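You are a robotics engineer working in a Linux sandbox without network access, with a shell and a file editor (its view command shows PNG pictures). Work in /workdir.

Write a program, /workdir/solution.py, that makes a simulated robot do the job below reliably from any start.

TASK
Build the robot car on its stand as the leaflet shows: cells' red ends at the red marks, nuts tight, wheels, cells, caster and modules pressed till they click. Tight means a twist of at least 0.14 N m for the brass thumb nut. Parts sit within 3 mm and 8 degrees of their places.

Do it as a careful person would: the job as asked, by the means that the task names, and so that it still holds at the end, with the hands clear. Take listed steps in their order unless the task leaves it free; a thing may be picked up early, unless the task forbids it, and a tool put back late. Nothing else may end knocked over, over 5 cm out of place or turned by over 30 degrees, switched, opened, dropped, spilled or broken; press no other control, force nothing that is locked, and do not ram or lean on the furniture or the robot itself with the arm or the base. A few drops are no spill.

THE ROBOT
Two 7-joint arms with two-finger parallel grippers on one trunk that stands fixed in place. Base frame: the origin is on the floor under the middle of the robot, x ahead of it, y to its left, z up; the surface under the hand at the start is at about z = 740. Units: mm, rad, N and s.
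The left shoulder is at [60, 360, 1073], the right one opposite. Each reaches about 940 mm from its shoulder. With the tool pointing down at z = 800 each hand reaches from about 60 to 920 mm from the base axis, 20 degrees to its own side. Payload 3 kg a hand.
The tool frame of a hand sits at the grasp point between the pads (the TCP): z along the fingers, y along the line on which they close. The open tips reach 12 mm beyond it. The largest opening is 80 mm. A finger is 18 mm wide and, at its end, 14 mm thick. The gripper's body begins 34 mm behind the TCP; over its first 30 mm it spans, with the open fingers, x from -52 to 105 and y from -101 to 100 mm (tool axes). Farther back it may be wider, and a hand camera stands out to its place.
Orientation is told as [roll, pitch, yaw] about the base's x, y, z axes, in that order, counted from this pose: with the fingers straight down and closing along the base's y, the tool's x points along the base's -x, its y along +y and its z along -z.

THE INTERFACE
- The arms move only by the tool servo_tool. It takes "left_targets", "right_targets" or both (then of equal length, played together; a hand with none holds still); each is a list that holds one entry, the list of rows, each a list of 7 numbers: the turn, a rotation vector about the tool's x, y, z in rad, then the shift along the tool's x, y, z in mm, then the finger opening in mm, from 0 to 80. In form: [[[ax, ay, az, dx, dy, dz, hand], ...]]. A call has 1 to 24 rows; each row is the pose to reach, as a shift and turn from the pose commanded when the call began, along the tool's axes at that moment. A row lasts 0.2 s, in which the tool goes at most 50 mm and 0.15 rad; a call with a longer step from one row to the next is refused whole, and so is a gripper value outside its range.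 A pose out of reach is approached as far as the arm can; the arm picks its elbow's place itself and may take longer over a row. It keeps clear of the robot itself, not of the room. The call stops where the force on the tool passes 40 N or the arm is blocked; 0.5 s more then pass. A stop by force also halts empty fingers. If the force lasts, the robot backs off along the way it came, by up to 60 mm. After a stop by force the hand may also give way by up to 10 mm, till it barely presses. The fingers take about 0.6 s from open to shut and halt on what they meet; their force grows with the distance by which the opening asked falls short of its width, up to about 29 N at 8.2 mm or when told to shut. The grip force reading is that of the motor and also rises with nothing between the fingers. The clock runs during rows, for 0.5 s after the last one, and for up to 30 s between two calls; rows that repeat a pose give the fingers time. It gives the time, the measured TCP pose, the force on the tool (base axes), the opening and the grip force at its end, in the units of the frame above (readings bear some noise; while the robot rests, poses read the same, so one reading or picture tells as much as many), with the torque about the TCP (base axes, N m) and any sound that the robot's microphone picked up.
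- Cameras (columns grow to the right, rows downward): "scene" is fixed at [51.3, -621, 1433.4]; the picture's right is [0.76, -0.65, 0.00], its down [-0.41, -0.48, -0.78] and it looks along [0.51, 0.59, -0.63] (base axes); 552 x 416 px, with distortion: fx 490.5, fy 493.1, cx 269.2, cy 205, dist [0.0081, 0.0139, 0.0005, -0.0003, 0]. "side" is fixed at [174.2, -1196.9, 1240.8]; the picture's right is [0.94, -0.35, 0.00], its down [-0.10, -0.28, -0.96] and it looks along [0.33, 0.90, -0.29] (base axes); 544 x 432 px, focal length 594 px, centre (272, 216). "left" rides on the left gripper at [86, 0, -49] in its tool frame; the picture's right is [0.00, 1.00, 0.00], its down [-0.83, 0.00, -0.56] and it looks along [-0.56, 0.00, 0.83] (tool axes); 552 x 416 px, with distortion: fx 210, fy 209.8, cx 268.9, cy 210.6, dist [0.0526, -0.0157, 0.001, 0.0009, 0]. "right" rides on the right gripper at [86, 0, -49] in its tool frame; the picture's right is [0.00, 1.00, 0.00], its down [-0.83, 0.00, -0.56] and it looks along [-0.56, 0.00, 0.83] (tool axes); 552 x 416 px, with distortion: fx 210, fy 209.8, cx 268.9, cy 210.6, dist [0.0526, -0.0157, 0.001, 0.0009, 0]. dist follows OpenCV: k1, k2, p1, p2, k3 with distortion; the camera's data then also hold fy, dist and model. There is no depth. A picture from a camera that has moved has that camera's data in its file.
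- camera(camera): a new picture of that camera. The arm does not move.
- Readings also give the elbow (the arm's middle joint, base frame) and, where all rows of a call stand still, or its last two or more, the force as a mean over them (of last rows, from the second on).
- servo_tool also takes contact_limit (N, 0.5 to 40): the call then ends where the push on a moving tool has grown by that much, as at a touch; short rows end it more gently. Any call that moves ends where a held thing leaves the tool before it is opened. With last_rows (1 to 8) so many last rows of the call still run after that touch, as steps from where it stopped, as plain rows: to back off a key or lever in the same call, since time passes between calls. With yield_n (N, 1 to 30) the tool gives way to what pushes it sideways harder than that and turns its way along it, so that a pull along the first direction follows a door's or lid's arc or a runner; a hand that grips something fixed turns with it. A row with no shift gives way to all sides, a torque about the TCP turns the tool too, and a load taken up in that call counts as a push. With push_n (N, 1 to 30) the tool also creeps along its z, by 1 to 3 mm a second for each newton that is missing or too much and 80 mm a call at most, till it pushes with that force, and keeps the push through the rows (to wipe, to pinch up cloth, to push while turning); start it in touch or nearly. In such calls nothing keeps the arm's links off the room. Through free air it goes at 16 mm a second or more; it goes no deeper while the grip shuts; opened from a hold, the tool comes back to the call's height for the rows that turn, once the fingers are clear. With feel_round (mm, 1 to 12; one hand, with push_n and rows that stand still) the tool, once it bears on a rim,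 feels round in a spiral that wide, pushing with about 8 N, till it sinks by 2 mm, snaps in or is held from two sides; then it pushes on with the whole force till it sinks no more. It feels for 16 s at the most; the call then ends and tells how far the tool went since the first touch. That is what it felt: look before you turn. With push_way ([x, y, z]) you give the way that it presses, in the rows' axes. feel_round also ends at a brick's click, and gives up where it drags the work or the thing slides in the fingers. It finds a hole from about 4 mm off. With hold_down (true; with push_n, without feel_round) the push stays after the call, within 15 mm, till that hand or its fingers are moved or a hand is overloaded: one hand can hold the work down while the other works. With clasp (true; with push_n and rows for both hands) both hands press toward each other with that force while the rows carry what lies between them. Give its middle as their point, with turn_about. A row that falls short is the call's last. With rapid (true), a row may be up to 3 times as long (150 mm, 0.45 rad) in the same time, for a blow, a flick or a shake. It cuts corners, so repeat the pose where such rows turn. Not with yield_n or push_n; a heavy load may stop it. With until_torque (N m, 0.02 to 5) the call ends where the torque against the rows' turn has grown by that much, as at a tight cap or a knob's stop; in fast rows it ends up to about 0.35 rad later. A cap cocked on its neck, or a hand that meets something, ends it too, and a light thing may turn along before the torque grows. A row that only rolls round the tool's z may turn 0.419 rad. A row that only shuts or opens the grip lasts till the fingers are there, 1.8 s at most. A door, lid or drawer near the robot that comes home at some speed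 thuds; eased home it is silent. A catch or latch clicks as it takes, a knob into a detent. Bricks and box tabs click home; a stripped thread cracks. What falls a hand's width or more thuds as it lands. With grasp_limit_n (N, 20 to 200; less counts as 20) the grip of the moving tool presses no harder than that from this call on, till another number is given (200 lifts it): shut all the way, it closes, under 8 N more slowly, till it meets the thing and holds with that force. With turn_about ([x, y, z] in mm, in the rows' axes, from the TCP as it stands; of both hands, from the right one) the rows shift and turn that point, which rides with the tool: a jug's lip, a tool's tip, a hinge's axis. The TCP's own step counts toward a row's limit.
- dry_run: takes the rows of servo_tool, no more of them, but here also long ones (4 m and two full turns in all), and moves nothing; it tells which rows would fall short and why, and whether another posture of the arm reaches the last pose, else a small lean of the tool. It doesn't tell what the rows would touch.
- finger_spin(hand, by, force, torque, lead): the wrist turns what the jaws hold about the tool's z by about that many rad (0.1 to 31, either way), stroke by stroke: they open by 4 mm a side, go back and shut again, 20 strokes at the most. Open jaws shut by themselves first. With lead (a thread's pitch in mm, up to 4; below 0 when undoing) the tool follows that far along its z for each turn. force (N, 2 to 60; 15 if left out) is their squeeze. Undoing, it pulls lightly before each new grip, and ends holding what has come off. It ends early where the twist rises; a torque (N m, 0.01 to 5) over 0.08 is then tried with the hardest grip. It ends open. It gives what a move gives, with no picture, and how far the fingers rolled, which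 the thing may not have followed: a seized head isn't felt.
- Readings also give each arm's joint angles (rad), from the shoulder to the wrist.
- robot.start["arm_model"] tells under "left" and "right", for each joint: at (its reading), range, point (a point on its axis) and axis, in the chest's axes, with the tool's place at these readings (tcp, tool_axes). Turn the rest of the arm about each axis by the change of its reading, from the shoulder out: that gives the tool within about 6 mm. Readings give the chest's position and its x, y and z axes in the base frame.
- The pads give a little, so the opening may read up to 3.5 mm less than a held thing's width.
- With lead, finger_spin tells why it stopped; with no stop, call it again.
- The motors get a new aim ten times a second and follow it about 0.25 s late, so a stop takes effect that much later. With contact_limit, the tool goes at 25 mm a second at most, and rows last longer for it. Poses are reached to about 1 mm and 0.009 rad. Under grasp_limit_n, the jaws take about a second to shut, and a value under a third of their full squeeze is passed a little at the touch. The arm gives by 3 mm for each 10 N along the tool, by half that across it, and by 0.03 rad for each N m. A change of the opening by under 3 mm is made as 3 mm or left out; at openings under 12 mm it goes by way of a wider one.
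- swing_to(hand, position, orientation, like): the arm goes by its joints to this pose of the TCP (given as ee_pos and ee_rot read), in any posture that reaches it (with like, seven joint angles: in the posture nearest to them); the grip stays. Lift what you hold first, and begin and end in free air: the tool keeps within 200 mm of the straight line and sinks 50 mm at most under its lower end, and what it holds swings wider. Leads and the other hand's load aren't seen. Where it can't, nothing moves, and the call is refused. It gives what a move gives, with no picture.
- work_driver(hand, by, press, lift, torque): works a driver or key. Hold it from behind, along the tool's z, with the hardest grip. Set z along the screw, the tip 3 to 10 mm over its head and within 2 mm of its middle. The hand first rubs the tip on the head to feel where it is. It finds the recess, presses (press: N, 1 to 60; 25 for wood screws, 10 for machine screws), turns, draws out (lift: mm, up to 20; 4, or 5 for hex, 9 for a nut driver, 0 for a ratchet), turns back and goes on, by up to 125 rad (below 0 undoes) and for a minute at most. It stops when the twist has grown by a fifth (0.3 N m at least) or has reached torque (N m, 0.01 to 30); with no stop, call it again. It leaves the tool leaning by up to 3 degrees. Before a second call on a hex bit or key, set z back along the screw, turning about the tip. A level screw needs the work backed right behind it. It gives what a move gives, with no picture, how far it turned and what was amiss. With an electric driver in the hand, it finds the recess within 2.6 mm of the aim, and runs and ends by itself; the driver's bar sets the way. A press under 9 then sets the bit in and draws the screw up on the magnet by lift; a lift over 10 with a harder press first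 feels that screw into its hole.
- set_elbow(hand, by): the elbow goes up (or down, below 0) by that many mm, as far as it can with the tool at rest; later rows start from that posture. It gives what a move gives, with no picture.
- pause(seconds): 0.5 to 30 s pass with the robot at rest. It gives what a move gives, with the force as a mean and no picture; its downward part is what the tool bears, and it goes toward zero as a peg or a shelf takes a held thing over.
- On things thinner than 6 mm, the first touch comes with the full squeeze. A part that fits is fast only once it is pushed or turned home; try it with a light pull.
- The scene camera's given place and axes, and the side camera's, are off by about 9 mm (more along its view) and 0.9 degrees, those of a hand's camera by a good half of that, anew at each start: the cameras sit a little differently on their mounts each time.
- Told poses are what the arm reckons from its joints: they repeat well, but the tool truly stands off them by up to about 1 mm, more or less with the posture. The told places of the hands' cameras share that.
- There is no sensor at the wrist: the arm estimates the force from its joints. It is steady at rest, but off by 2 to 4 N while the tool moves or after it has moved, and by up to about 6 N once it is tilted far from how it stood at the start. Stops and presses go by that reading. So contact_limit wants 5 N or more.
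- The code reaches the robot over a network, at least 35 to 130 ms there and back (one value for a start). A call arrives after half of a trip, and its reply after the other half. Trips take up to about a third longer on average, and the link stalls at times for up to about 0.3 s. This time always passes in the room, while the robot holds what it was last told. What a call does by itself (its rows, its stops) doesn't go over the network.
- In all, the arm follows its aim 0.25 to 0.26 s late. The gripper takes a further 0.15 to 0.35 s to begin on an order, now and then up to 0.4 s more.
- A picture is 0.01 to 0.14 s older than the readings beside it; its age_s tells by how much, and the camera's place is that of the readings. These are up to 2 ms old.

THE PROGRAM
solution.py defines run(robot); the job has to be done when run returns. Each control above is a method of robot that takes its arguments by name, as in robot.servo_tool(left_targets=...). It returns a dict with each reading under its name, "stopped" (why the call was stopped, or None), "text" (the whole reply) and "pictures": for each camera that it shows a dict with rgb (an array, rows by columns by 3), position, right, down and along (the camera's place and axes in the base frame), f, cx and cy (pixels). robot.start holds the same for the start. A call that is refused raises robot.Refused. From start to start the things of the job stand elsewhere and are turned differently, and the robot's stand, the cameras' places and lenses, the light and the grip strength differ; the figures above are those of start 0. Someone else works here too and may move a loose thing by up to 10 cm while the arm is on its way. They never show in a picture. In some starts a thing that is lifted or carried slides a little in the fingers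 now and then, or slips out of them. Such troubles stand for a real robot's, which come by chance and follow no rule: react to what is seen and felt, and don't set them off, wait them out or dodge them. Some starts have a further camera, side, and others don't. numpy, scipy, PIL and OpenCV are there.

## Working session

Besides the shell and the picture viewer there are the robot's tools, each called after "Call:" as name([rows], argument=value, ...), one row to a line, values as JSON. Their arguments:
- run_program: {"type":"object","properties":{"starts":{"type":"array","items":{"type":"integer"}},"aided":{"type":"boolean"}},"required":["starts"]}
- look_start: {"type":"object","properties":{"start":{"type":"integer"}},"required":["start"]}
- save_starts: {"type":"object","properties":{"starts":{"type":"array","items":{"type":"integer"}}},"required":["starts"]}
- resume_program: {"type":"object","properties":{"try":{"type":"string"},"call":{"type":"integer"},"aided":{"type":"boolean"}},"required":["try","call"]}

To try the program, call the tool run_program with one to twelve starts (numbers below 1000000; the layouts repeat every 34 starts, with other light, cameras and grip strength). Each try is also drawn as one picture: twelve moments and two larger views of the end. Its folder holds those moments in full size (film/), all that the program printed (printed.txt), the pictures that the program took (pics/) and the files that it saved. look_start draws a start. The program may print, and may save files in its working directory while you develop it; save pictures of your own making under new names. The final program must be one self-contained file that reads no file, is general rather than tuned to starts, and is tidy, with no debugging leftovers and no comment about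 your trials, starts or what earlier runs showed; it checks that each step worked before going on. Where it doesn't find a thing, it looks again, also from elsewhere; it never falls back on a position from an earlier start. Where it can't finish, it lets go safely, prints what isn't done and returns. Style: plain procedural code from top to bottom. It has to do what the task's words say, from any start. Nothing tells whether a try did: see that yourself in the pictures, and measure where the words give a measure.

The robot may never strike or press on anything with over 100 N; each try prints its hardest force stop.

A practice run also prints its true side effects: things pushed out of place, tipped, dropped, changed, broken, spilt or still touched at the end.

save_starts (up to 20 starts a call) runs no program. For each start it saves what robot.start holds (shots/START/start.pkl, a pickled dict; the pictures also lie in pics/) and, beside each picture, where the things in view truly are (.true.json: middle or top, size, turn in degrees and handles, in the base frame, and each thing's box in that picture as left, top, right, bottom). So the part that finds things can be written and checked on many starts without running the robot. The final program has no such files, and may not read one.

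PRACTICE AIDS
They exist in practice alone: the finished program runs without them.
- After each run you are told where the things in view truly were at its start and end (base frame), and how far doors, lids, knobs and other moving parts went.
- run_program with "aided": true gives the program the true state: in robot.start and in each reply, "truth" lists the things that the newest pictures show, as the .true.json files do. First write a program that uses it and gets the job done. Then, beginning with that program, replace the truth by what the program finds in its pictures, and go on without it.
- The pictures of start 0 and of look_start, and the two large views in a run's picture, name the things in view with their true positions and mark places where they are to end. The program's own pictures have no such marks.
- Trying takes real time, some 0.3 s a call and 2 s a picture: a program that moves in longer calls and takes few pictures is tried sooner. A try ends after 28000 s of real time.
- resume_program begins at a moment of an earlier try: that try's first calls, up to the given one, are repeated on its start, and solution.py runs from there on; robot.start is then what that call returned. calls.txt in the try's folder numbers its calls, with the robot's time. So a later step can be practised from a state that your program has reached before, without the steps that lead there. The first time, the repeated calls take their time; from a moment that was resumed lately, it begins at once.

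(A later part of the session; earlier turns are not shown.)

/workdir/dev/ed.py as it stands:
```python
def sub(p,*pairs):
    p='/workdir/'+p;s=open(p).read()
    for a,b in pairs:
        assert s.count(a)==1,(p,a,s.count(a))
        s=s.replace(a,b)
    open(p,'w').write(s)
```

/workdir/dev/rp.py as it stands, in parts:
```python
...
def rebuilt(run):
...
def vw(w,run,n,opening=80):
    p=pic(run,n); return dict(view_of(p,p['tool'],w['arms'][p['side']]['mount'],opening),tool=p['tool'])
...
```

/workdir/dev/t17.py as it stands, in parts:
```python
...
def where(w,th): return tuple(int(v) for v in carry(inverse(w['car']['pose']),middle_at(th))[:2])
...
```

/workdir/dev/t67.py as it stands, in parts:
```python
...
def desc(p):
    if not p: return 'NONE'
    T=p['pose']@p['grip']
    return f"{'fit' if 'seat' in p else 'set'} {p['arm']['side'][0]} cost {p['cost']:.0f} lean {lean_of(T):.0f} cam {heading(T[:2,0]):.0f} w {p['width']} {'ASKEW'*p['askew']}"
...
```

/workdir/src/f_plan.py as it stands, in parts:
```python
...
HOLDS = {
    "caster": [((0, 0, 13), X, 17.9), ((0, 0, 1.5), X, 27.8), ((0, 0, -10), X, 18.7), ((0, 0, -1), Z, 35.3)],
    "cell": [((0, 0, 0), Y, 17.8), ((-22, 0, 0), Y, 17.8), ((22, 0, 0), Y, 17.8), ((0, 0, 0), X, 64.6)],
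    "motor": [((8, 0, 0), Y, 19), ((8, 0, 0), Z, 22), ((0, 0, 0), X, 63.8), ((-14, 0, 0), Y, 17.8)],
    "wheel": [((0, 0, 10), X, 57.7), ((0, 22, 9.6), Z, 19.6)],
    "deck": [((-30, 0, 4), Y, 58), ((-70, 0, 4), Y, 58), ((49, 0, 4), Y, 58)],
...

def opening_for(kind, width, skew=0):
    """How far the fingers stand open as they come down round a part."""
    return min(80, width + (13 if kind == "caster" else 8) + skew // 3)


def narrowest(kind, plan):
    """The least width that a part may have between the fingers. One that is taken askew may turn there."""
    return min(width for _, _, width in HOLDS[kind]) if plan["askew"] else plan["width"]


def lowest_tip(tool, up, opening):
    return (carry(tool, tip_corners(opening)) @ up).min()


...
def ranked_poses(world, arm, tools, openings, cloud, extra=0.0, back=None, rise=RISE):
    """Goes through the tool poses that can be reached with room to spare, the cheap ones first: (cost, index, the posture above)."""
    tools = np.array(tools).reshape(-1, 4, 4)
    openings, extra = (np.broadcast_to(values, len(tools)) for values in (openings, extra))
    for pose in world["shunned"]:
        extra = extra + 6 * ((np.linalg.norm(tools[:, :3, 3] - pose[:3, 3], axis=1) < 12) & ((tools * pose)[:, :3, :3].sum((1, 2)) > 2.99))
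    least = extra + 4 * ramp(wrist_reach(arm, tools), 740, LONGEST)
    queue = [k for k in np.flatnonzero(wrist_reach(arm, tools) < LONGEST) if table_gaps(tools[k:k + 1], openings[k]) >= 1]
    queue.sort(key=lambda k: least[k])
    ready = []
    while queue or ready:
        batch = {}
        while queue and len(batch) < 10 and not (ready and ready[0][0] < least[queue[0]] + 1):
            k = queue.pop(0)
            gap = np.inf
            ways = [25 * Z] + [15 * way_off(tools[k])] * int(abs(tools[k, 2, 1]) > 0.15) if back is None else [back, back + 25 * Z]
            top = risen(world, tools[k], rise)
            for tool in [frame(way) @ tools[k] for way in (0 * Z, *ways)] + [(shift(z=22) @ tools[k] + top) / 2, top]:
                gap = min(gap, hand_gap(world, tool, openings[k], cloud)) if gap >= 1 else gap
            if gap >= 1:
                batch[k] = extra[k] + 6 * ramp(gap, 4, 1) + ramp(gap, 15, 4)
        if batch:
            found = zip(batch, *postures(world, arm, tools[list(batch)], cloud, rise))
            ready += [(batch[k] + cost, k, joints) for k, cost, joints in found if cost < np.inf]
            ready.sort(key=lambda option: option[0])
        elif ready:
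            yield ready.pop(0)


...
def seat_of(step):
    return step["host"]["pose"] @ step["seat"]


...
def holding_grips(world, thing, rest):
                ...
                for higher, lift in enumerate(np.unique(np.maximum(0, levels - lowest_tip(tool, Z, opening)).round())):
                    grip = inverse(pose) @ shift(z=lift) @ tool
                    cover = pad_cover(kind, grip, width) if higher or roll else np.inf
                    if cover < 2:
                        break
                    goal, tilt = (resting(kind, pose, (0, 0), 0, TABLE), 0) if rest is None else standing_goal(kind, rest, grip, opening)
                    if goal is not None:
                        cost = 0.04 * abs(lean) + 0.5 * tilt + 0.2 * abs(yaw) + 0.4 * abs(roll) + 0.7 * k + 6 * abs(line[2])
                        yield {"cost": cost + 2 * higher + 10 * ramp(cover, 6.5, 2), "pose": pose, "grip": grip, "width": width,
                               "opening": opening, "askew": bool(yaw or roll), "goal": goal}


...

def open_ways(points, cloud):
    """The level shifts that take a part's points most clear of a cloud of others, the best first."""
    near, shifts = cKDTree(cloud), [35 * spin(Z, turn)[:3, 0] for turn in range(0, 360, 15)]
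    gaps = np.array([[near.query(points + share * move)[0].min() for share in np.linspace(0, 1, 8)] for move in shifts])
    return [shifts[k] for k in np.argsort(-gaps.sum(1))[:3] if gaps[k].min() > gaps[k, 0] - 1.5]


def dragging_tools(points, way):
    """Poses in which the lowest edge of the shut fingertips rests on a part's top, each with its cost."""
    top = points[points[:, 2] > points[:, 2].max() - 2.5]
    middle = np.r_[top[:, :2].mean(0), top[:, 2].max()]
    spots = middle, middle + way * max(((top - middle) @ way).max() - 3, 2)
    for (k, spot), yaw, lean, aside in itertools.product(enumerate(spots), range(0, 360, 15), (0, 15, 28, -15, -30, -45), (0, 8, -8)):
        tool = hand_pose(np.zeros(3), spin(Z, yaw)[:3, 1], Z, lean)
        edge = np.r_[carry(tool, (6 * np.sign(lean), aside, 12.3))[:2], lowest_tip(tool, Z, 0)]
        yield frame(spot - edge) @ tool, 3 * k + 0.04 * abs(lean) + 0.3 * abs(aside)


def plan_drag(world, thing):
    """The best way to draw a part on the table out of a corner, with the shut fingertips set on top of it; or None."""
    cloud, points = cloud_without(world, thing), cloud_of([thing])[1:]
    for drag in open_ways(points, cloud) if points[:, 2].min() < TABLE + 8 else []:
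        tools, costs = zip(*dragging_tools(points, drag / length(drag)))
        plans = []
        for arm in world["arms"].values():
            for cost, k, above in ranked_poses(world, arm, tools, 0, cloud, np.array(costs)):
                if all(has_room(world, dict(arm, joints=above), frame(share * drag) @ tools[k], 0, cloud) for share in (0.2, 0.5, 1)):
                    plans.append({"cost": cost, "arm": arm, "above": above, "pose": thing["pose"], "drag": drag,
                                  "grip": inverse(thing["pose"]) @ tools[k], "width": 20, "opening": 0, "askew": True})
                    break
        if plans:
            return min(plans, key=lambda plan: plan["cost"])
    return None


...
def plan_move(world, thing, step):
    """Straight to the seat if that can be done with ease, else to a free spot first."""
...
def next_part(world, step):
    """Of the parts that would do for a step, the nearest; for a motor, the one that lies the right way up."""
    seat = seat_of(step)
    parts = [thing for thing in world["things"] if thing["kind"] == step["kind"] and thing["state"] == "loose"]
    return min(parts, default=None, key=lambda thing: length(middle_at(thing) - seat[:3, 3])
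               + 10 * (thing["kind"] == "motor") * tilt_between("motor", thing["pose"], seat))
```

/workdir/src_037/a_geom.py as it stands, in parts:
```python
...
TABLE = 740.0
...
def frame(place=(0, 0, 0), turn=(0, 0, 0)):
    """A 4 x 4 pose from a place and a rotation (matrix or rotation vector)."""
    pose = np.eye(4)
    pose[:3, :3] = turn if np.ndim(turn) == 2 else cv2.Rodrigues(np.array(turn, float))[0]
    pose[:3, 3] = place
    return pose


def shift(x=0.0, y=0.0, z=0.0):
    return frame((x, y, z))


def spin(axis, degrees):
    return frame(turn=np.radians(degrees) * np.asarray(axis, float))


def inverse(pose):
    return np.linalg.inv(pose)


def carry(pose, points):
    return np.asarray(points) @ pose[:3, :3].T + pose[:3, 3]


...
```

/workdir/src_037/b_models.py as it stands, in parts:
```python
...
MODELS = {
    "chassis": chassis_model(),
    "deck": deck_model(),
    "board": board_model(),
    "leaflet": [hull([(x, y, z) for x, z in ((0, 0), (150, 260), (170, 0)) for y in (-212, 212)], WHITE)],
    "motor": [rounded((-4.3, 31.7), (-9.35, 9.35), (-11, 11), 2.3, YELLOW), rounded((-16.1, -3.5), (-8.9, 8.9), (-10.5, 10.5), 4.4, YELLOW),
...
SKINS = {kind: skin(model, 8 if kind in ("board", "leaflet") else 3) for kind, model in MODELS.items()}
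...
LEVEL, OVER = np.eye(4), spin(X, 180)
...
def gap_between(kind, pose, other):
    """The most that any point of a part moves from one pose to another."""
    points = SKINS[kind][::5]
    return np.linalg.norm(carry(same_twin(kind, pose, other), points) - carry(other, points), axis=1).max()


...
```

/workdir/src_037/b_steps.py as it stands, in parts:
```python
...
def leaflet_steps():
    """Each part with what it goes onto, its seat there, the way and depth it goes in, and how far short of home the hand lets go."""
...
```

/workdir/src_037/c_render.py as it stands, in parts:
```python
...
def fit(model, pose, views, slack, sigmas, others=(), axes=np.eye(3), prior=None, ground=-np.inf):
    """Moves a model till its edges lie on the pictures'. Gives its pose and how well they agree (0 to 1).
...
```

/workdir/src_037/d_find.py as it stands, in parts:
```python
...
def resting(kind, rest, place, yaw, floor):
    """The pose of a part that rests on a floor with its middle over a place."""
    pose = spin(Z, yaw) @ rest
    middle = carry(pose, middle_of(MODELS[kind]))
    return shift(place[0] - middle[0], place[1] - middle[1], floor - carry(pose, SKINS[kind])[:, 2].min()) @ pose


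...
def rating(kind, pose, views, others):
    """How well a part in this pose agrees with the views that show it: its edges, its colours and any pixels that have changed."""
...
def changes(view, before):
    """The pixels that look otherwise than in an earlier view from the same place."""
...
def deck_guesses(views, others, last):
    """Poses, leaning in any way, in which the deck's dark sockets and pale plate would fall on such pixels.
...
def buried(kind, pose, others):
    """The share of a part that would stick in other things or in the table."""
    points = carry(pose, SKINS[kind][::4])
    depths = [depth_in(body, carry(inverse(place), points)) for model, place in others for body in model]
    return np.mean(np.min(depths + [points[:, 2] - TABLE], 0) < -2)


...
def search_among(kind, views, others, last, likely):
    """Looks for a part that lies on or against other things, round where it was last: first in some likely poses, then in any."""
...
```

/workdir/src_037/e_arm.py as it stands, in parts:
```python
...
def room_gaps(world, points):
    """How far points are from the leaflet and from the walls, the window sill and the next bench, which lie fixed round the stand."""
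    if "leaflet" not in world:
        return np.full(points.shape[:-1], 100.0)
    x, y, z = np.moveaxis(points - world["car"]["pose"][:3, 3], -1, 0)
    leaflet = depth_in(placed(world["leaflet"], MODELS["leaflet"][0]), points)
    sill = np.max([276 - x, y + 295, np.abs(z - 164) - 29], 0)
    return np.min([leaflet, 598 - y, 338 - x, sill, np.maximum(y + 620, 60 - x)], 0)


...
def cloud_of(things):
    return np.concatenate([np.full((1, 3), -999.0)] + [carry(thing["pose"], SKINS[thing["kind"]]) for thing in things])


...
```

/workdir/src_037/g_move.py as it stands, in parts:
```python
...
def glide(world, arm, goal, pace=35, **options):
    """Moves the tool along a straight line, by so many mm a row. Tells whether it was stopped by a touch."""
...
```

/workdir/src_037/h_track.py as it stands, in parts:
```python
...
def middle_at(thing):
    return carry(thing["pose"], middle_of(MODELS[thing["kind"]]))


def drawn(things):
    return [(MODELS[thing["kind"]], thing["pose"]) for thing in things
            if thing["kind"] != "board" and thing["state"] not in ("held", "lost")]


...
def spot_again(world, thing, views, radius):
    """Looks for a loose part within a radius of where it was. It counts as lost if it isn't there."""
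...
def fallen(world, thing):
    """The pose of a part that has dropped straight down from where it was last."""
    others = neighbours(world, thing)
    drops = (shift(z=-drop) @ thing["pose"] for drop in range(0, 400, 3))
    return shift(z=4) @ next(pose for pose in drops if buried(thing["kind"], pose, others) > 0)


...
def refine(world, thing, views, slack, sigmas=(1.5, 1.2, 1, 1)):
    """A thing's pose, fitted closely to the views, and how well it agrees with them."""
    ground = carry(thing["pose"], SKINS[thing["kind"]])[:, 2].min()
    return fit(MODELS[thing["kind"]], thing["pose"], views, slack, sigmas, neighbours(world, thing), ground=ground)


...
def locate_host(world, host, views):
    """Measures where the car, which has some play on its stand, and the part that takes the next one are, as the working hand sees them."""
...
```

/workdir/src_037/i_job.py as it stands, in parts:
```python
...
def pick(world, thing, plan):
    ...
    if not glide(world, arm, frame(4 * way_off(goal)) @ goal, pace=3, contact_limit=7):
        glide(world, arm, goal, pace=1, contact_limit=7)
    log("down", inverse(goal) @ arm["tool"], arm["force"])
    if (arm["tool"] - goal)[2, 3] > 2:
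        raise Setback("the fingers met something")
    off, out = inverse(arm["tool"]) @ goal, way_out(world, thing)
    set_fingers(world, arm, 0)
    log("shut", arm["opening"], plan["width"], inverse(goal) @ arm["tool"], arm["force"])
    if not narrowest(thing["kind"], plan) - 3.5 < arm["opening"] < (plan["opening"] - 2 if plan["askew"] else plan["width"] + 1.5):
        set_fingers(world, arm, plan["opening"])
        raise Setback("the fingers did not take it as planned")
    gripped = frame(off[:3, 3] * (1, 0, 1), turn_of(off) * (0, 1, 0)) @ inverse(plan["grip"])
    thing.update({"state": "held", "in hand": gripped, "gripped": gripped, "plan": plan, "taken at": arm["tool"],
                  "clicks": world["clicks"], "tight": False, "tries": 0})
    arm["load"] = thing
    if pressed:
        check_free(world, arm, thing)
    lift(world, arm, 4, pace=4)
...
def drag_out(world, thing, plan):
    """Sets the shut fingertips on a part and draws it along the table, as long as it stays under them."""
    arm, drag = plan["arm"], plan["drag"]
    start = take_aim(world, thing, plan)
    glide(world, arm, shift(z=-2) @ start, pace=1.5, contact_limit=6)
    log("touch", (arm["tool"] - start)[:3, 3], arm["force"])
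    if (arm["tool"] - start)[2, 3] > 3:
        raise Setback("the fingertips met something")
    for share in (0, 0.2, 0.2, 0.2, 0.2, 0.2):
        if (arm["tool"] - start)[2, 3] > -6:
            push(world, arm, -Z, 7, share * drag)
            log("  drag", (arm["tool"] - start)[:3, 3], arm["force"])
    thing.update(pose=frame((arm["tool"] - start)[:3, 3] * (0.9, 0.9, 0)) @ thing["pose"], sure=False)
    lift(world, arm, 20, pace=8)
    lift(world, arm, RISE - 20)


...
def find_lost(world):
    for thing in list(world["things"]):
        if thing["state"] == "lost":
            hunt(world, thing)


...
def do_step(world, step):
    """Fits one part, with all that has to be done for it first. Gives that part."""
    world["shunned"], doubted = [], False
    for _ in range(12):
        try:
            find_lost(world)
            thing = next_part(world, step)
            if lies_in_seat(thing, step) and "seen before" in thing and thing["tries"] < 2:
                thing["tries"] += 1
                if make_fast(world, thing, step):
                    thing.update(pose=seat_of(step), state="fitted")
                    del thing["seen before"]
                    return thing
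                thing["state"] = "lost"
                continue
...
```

View /workdir/v/e109.png

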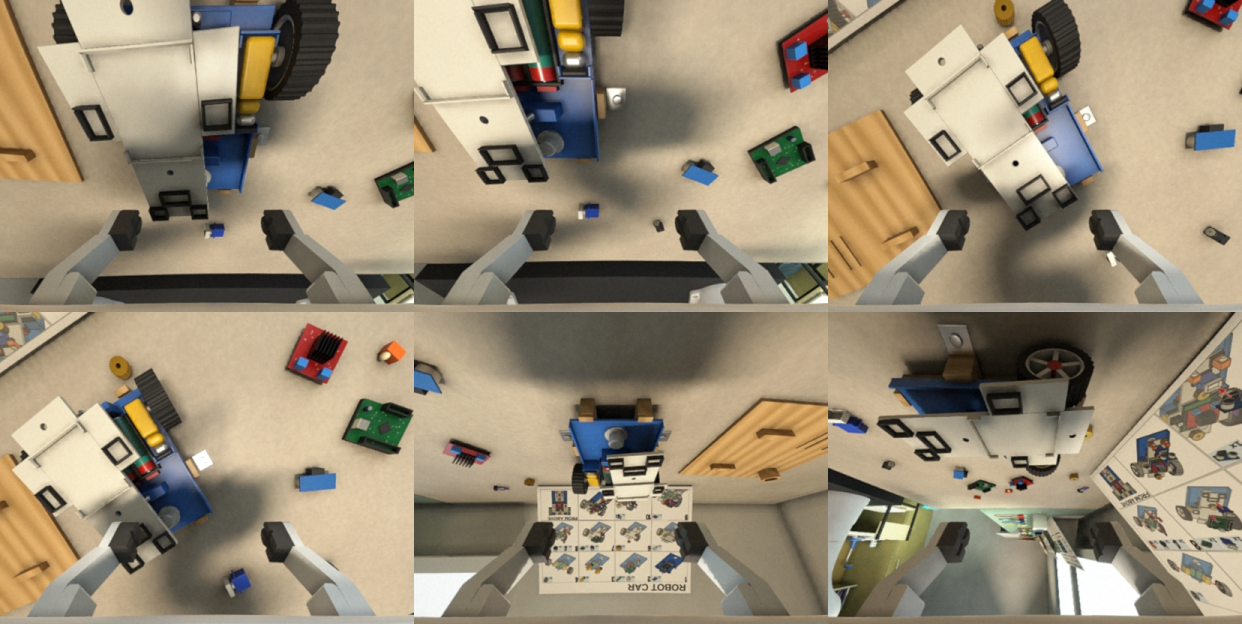

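```bash
cd /workdir/dev; export OMP_NUM_THREADS=1 OPENBLAS_NUM_THREADS=1; python - <<'E'
from ed import sub
sub('src/f_plan.py',
('''def open_ways(points, cloud):
    """The level shifts that take a part's points most clear of a cloud of others, the best first."""
    near, shifts = cKDTree(cloud), [35 * spin(Z, turn)[:3, 0] for turn in range(0, 360, 15)]
    gaps = np.array([[near.query(points + share * move)[0].min() for share in np.linspace(0, 1, 8)] for move in shifts])
''','''def open_ways(world, points, cloud):
    """The level shifts that take a part's points most clear of the room and of a cloud of others, the best first."""
    near, shifts = cKDTree(cloud), [35 * spin(Z, turn)[:3, 0] for turn in range(0, 360, 15)]
    paths = np.array([[points + share * move for share in np.linspace(0, 1, 8)] for move in shifts])
    gaps = np.minimum(near.query(paths)[0], room_gaps(world, paths)).min(2)
'''),
('''def dragging_tools(points, way):
    """Poses in which the lowest edge of the shut fingertips rests on a part's top, each with its cost."""
    top = points[points[:, 2] > points[:, 2].max() - 2.5]
    middle = np.r_[top[:, :2].mean(0), top[:, 2].max()]
    spots = middle, middle + way * max(((top - middle) @ way).max() - 3, 2)
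''','''def dragging_tools(thing, way):
    """Poses in which the lowest edge of the shut fingertips rests on a part's top, or behind a cell's, which rolls; each with its cost."""
    points = cloud_of([thing])[1:]
    top = points[points[:, 2] > points[:, 2].max() - 2.5]
    middle = np.r_[top[:, :2].mean(0), top[:, 2].max()]
    spots = middle, middle + way * max(((top - middle) @ way).max() - 3, 2)
    if thing["kind"] == "cell":
        spots = [middle + along * thing["pose"][:3, 0] - back * way for back in (4, 0) for along in (0, 22, -22)]
'''),
('open_ways(points, cloud) if','open_ways(world, points, cloud) if'),
('dragging_tools(points, drag /','dragging_tools(thing, drag /'),
('''def opening_for(kind''','''def is_wider(kind, grip, width):
    """Whether the pads would meet a wider stretch of a part than the one that this grip is meant for."""
    x, y, z = carry(inverse(grip), SKINS[kind]).T
    return bool(((np.abs(x) < 9) & (z > -6) & (z < 11) & (np.abs(y) > width / 2 + 2.5)).any())


def opening_for(kind'''),
('''                        yield {"cost": cost + 2 * higher''','''                        cost += 8 * (kind == "caster" and not (yaw or roll) and is_wider(kind, grip, width))
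                        yield {"cost": cost + 2 * higher'''),
('''        extra = extra + 6 * ((np.linalg.norm(tools[:, :3, 3] - pose[:3, 3], axis=1) < 12) & ((tools * pose)[:, :3, :3].sum((1, 2)) > 2.99))
''','''        alike = (np.linalg.norm(tools[:, :3, 3] - pose[:3, 3], axis=1) < 12) & (np.abs(tools[:, :3, 1] @ pose[:3, 1]) > 0.99)
        extra = extra + alike * np.where((tools * pose)[:, :3, :3].sum((1, 2)) > 2.99, 6, 2)
'''))
sub('src/e_arm.py',("np.min([leaflet, 598 - y,","np.min([leaflet, 598 + 5 * (z < 30) - y,"))
sub('src/i_job.py',
('''    if not narrowest(thing["kind"], plan) - 3.5 < arm["opening"] < (plan["opening"] - 2 if plan["askew"] else plan["width"] + 1.5):
''','''    if not narrowest(thing["kind"], plan) - 3.5 < arm["opening"] < widest(thing["kind"], plan):
'''),
('''    for _ in range(12):
        try:
            find_lost(world)
            thing = next_part''','''    for _ in range(20):
        try:
            find_lost(world)
            thing = next_part'''),
('''draws it along the table, as long as it stays under them."""''','''draws it along the table. If they slide off it, they go on at that height."""'''),
('''    thing.update(pose=frame((arm["tool"] - start)[:3, 3] * (0.9''','''    if (arm["tool"] - start)[2, 3] <= -6:
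        glide(world, arm, frame(drag - 4 * Z) @ start, pace=3, contact_limit=7)
    thing.update(pose=frame((arm["tool"] - start)[:3, 3] * (0.9'''))
sub('src/f_plan.py',('''def lowest_tip(''','''def widest(kind, plan):
    """The most that it may have there. One that is only fetched will do in any of its holds."""
    if plan["askew"]:
        return plan["opening"] - 2
    return max([plan["width"] + 1.5] + [width for _, _, width in HOLDS[kind] if "seat" not in plan and width < plan["opening"] - 2])


def lowest_tip('''))
E
cat > t94.py <<'E'
from rp import *
run='037_start106'; w=rebuilt(run); w['things']=[t for t in w['things'] if t['kind']!='caster']
c=[t for t in w['things'] if t['kind']=='cell']; w['things']=[t for t in w['things'] if t is not c[0]]; t=c[1]
t['pose']=resting('cell',LEVEL,(418,509),19,TABLE); V=[vw(w,run,235),vw(w,run,237)]; print(spot_again(w,t,V,40),middle_at(t),t['pose'][:3,0])
st=dict(leaflet_steps()[2],host=w['car']); p0=t['pose']
for name,pose in [('real',p0)]+[((y,yaw),resting('cell',LEVEL,(500,y-70),yaw,TABLE)) for y,yaw in ((580,0),(590,0),(570,40),(560,90),(560,15),(545,30))]:
    t['pose']=pose; t0=time.time(); p=plan_move(w,t,st); d=None if p else plan_drag(w,t)
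    print(name,'SWEEP'*bool(p and 'sweep' in p),desc(p),'| drag',desc(d),d and d['drag'].round(),round(time.time()-t0,1),flush=True)
run='037_start112'; w=rebuilt(run); t=next(t for t in w['things'] if t['kind']=='caster'); st=dict(leaflet_steps()[0],host=w['car'])
for a,b,o in ((80,83,59),(107,109,52)):
    V=[vw(w,run,a,o),vw(w,run,b,o)]; spot_again(w,t,V,37); t['pose']=refine(w,t,V,(2,2,.6,3,3,4))[0]; w['shunned']=[]
    for k in range(3):
        p=plan_move(w,t,st); print(a,'SWEEP'*('sweep' in p),desc(p),'wider',is_wider('caster',p['grip'],p['width']),carry(p['grip'],(0,0,3.4)).round(1),flush=True); w['shunned'].append(p['pose']@p['grip'])
E
cat > t95.py <<'E'
from rp import *
run='037_start109'; w=rebuilt(run)
for st in leaflet_steps()[:7]:
    st=dict(st,host=w['done'][st['host']]); t=next_part(w,st); t.update(pose=seat_of(st),state='fitted'); w['done'][st['name']]=t
t=next(t for t in w['things'] if t['kind']=='deck'); t['state']='lost'
st=dict(leaflet_steps()[7],host=w['car']); E=[vw(w,run,738),vw(w,run,740)]; locate_host(w,w['car'],E)
t['pose']=shift(z=60)@seat_of(st); others=drawn(w['things'])
true=shift(655,57,806.5)@spin(Z,5)@shift(24,0,0)
V=[vw(w,run,764),vw(w,run,767)]
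for v,b in zip(V,E): v['changed']=changes(v,b)
pickle.dump((w,t,true,seat_of(st)),open('d109.pkl','wb'))
for ns in (V,(770,772),(814,817),(830,832)):
    U=ns if ns is V else [vw(w,run,n) for n in ns]
    fitp=fit(MODELS['deck'],true,U,(4,4,4,4,4,4),(3,2,1.5,1),others)[0]
    G=deck_guesses(U,others,t['pose']); r=search_among('deck',U,others,t['pose'],[seat_of(st),fallen(w,t)] if ns is V else [])
    print('true rating',round(rating('deck',fitp,U,others),2),'buried',buried('deck',fitp,others),'moved',round(gap_between('deck',fitp,true),1),'guess gaps',[round(gap_between('deck',g,fitp)) for g in G],'result',round(r[0],2),round(gap_between('deck',r[1],fitp)),flush=True)
E
(timeout 200 python t95.py > o0.txt 2>&1 &); timeout 200 python t94.py; cat o0.txt; sed -n '/^def likeness/,/^def [a-k]/p;/^def unexplained/,/^def s/p' ../src/d_find.py ../src/c_render.py | head -50
```

```text
True [415.75 509.88 749.03] [ 0.94  0.34 -0.  ]
real  NONE | drag NONE None 8.2
(580, 0)  NONE | drag NONE None 9.7
(590, 0)  NONE | drag NONE None 9.4
(570, 40)  set l cost 13 lean -51 cam 64 w 17.8 ASKEW | drag NONE None 3.3
(560, 90)  fit l cost 12 lean 14 cam -90 w 17.8  | drag NONE None 0.2
(560, 15)  set l cost 6 lean 27 cam -75 w 64.6  | drag NONE None 0.4
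(545, 30)  set l cost 6 lean -40 cam 120 w 64.6  | drag NONE None 0.3
80  set l cost 3 lean -0 cam 117 w 35.3  wider False [-0.  0. -1.]
80  set l cost 6 lean 10 cam 117 w 35.3  wider False [-0.  0. -1.]
80  set l cost 8 lean -13 cam 117 w 35.3  wider False [-0. -0. -1.]
107  set l cost 8 lean 0 cam 2 w 27.8 ASKEW wider False [ 0.  -0.   1.5]
107  set l cost 17 lean -20 cam 26 w 18.7  wider True [ 0.   3.7 -8.4]
107  set l cost 10 lean -0 cam -178 w 27.8 ASKEW wider False [ 0.  -0.   1.5]
true rating 0.96 buried 0.0022058823529411764 moved 3.9 guess gaps [96, 88, 110] result 0.19 34
Traceback (most recent call last):
  File "/workdir/dev/t95.py", line 16, in <module>
    print('true rating',round(rating('deck',fitp,U,others),2),'buried',buried('deck',fitp,others),'moved',round(gap_between('deck',fitp,true),1),'guess gaps',[round(gap_between('deck',g,fitp)) for g in G],'result',round(r[0],2),round(gap_between('deck',r[1],fitp)),flush=True)
                                                                                                                                                                                                                                          ~~~~~~~~~~~^^^^^^^^^^^^^^^^^^
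  File "/workdir/src/b_models.py", line 142, in gap_between
    return np.linalg.norm(carry(same_twin(kind, pose, other), points) - carry(other, points), axis=1).max()
                                ~~~~~~~~~^^^^^^^^^^^^^^^^^^^
  File "/workdir/src/b_models.py", line 136, in same_twin
    return max((pose @ spin(Z, turn) for turn in range(0, 360, SYMMETRY.get(kind, 360))), key=lambda twin: (twin * like)[:3, :3].sum())
  File "/workdir/src/b_models.py", line 136, in <genexpr>
    return max((pose @ spin(Z, turn) for turn in range(0, 360, SYMMETRY.get(kind, 360))), key=lambda twin: (twin * like)[:3, :3].sum())
                ~~~~~^~~~~~~~~~~~~~~
ValueError: matmul: Input operand 0 does not have enough dimensions (has 0, gufunc core with signature (n?,k),(k,m?)->(n?,m?) requires 1)
def likeness(view, colour):
    """How much each pixel looks like a colour, from 0 to 1."""
    if "hsv" not in view:
        rgb = view["rgb"] + 1
        small = cv2.resize(rgb, None, fx=0.125, fy=0.125, interpolation=cv2.INTER_AREA)
        steep = cv2.resize(np.tensordot(view["camera"][2, :3], view["lens"]["rays"][:, 0], 1), small.shape[1::-1])
        warmth = small[..., 0] / small[..., 2]
        table = np.median(small[(steep <= np.percentile(steep, 60)) & (warmth >= min(1, np.percentile(warmth, 30)))], 0)
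        tint = small / table / (small / table).mean(2, keepdims=True)
        plain = (np.abs(tint - 1).max(2, keepdims=True) < 0.045).astype(np.float32)
        local = (blur(small * plain, 5) + 0.01 * table) / (blur(plain, 5)[..., None] + 0.01)
        view["hsv"] = cv2.cvtColor(rgb / cv2.resize(local, rgb.shape[1::-1]), cv2.COLOR_RGB2HSV).transpose(2, 0, 1)
    if colour not in view:
        hue, saturation, value = view["hsv"]
        own = cv2.cvtColor(np.float32([[colour]]), cv2.COLOR_RGB2HSV)[0, 0, 0]
        apart = np.abs((hue - own + 180) % 360 - 180)
        if colour == BLACK:
            view[colour] = ramp(value, 0.7, 0.45) * ramp(saturation, 0.55, 0.35)
        elif colour == GREY:
            view[colour] = ramp(saturation, 0.4, 0.25)
        elif colour in (WHITE, SILVER, CREAM):
            view[colour] = ramp(apart, 60, 30) * ramp(saturation, 0.03, 0.08) * ramp(saturation, 0.35, 0.22) * ramp(value, 0.45, 0.7)
        else:
            width = 6 if 10 < own < 60 else 11
            view[colour] = ramp(apart, 2 * width, width * 0.7) * ramp(saturation, 0.18, 0.42) * ramp(value, 0.15, 0.3)
    return view[colour]


def grain_of(image, floor):
def unexplained(view, colour, colours):
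    """How much each pixel looks like a colour that the known things don't have there."""
    own = (colours == np.float32(colour)).all(2).astype(np.uint8)
    return likeness(view, colour) * (cv2.dilate(own, np.ones((7, 7), np.uint8)) == 0)


def strays(view, kind, others):
```

```bash
cd /workdir; ls src; wc -l src/*.py; cat dev/t95.py; grep -n "def search_among\|def deck_guesses\|def judge_near\|def judge_among\|def hunt\|def search\|def swarm" src/*.py
```

```text
a_geom.py
b_models.py
b_steps.py
c_render.py
d_find.py
e_arm.py
f_plan.py
g_move.py
h_track.py
i_job.py
   165 src/a_geom.py
   154 src/b_models.py
    29 src/b_steps.py
   194 src/c_render.py
   428 src/d_find.py
   212 src/e_arm.py
   463 src/f_plan.py
   180 src/g_move.py
   269 src/h_track.py
   619 src/i_job.py
  2713 total
from rp import *
run='037_start109'; w=rebuilt(run)
for st in leaflet_steps()[:7]:
    st=dict(st,host=w['done'][st['host']]); t=next_part(w,st); t.update(pose=seat_of(st),state='fitted'); w['done'][st['name']]=t
t=next(t for t in w['things'] if t['kind']=='deck'); t['state']='lost'
st=dict(leaflet_steps()[7],host=w['car']); E=[vw(w,run,738),vw(w,run,740)]; locate_host(w,w['car'],E)
t['pose']=shift(z=60)@seat_of(st); others=drawn(w['things'])
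true=shift(655,57,806.5)@spin(Z,5)@shift(24,0,0)
V=[vw(w,run,764),vw(w,run,767)]
for v,b in zip(V,E): v['changed']=changes(v,b)
pickle.dump((w,t,true,seat_of(st)),open('d109.pkl','wb'))
for ns in (V,(770,772),(814,817),(830,832)):
    U=ns if ns is V else [vw(w,run,n) for n in ns]
    fitp=fit(MODELS['deck'],true,U,(4,4,4,4,4,4),(3,2,1.5,1),others)[0]
    G=deck_guesses(U,others,t['pose']); r=search_among('deck',U,others,t['pose'],[seat_of(st),fallen(w,t)] if ns is V else [])
    print('true rating',round(rating('deck',fitp,U,others),2),'buried',buried('deck',fitp,others),'moved',round(gap_between('deck',fitp,true),1),'guess gaps',[round(gap_between('deck',g,fitp)) for g in G],'result',round(r[0],2),round(gap_between('deck',r[1],fitp)),flush=True)
src/d_find.py:215:def search(kind, views, frees, allowed, floor_under, expected=None):
src/d_find.py:325:def deck_guesses(views, others, last):
src/d_find.py:361:def judge_among(kind, pose, views, others):
src/d_find.py:375:def judge_near(kind, poses, views, others):
src/d_find.py:386:def search_among(kind, views, others, last, likely):
src/h_track.py:179:def hunt(world, thing):
```

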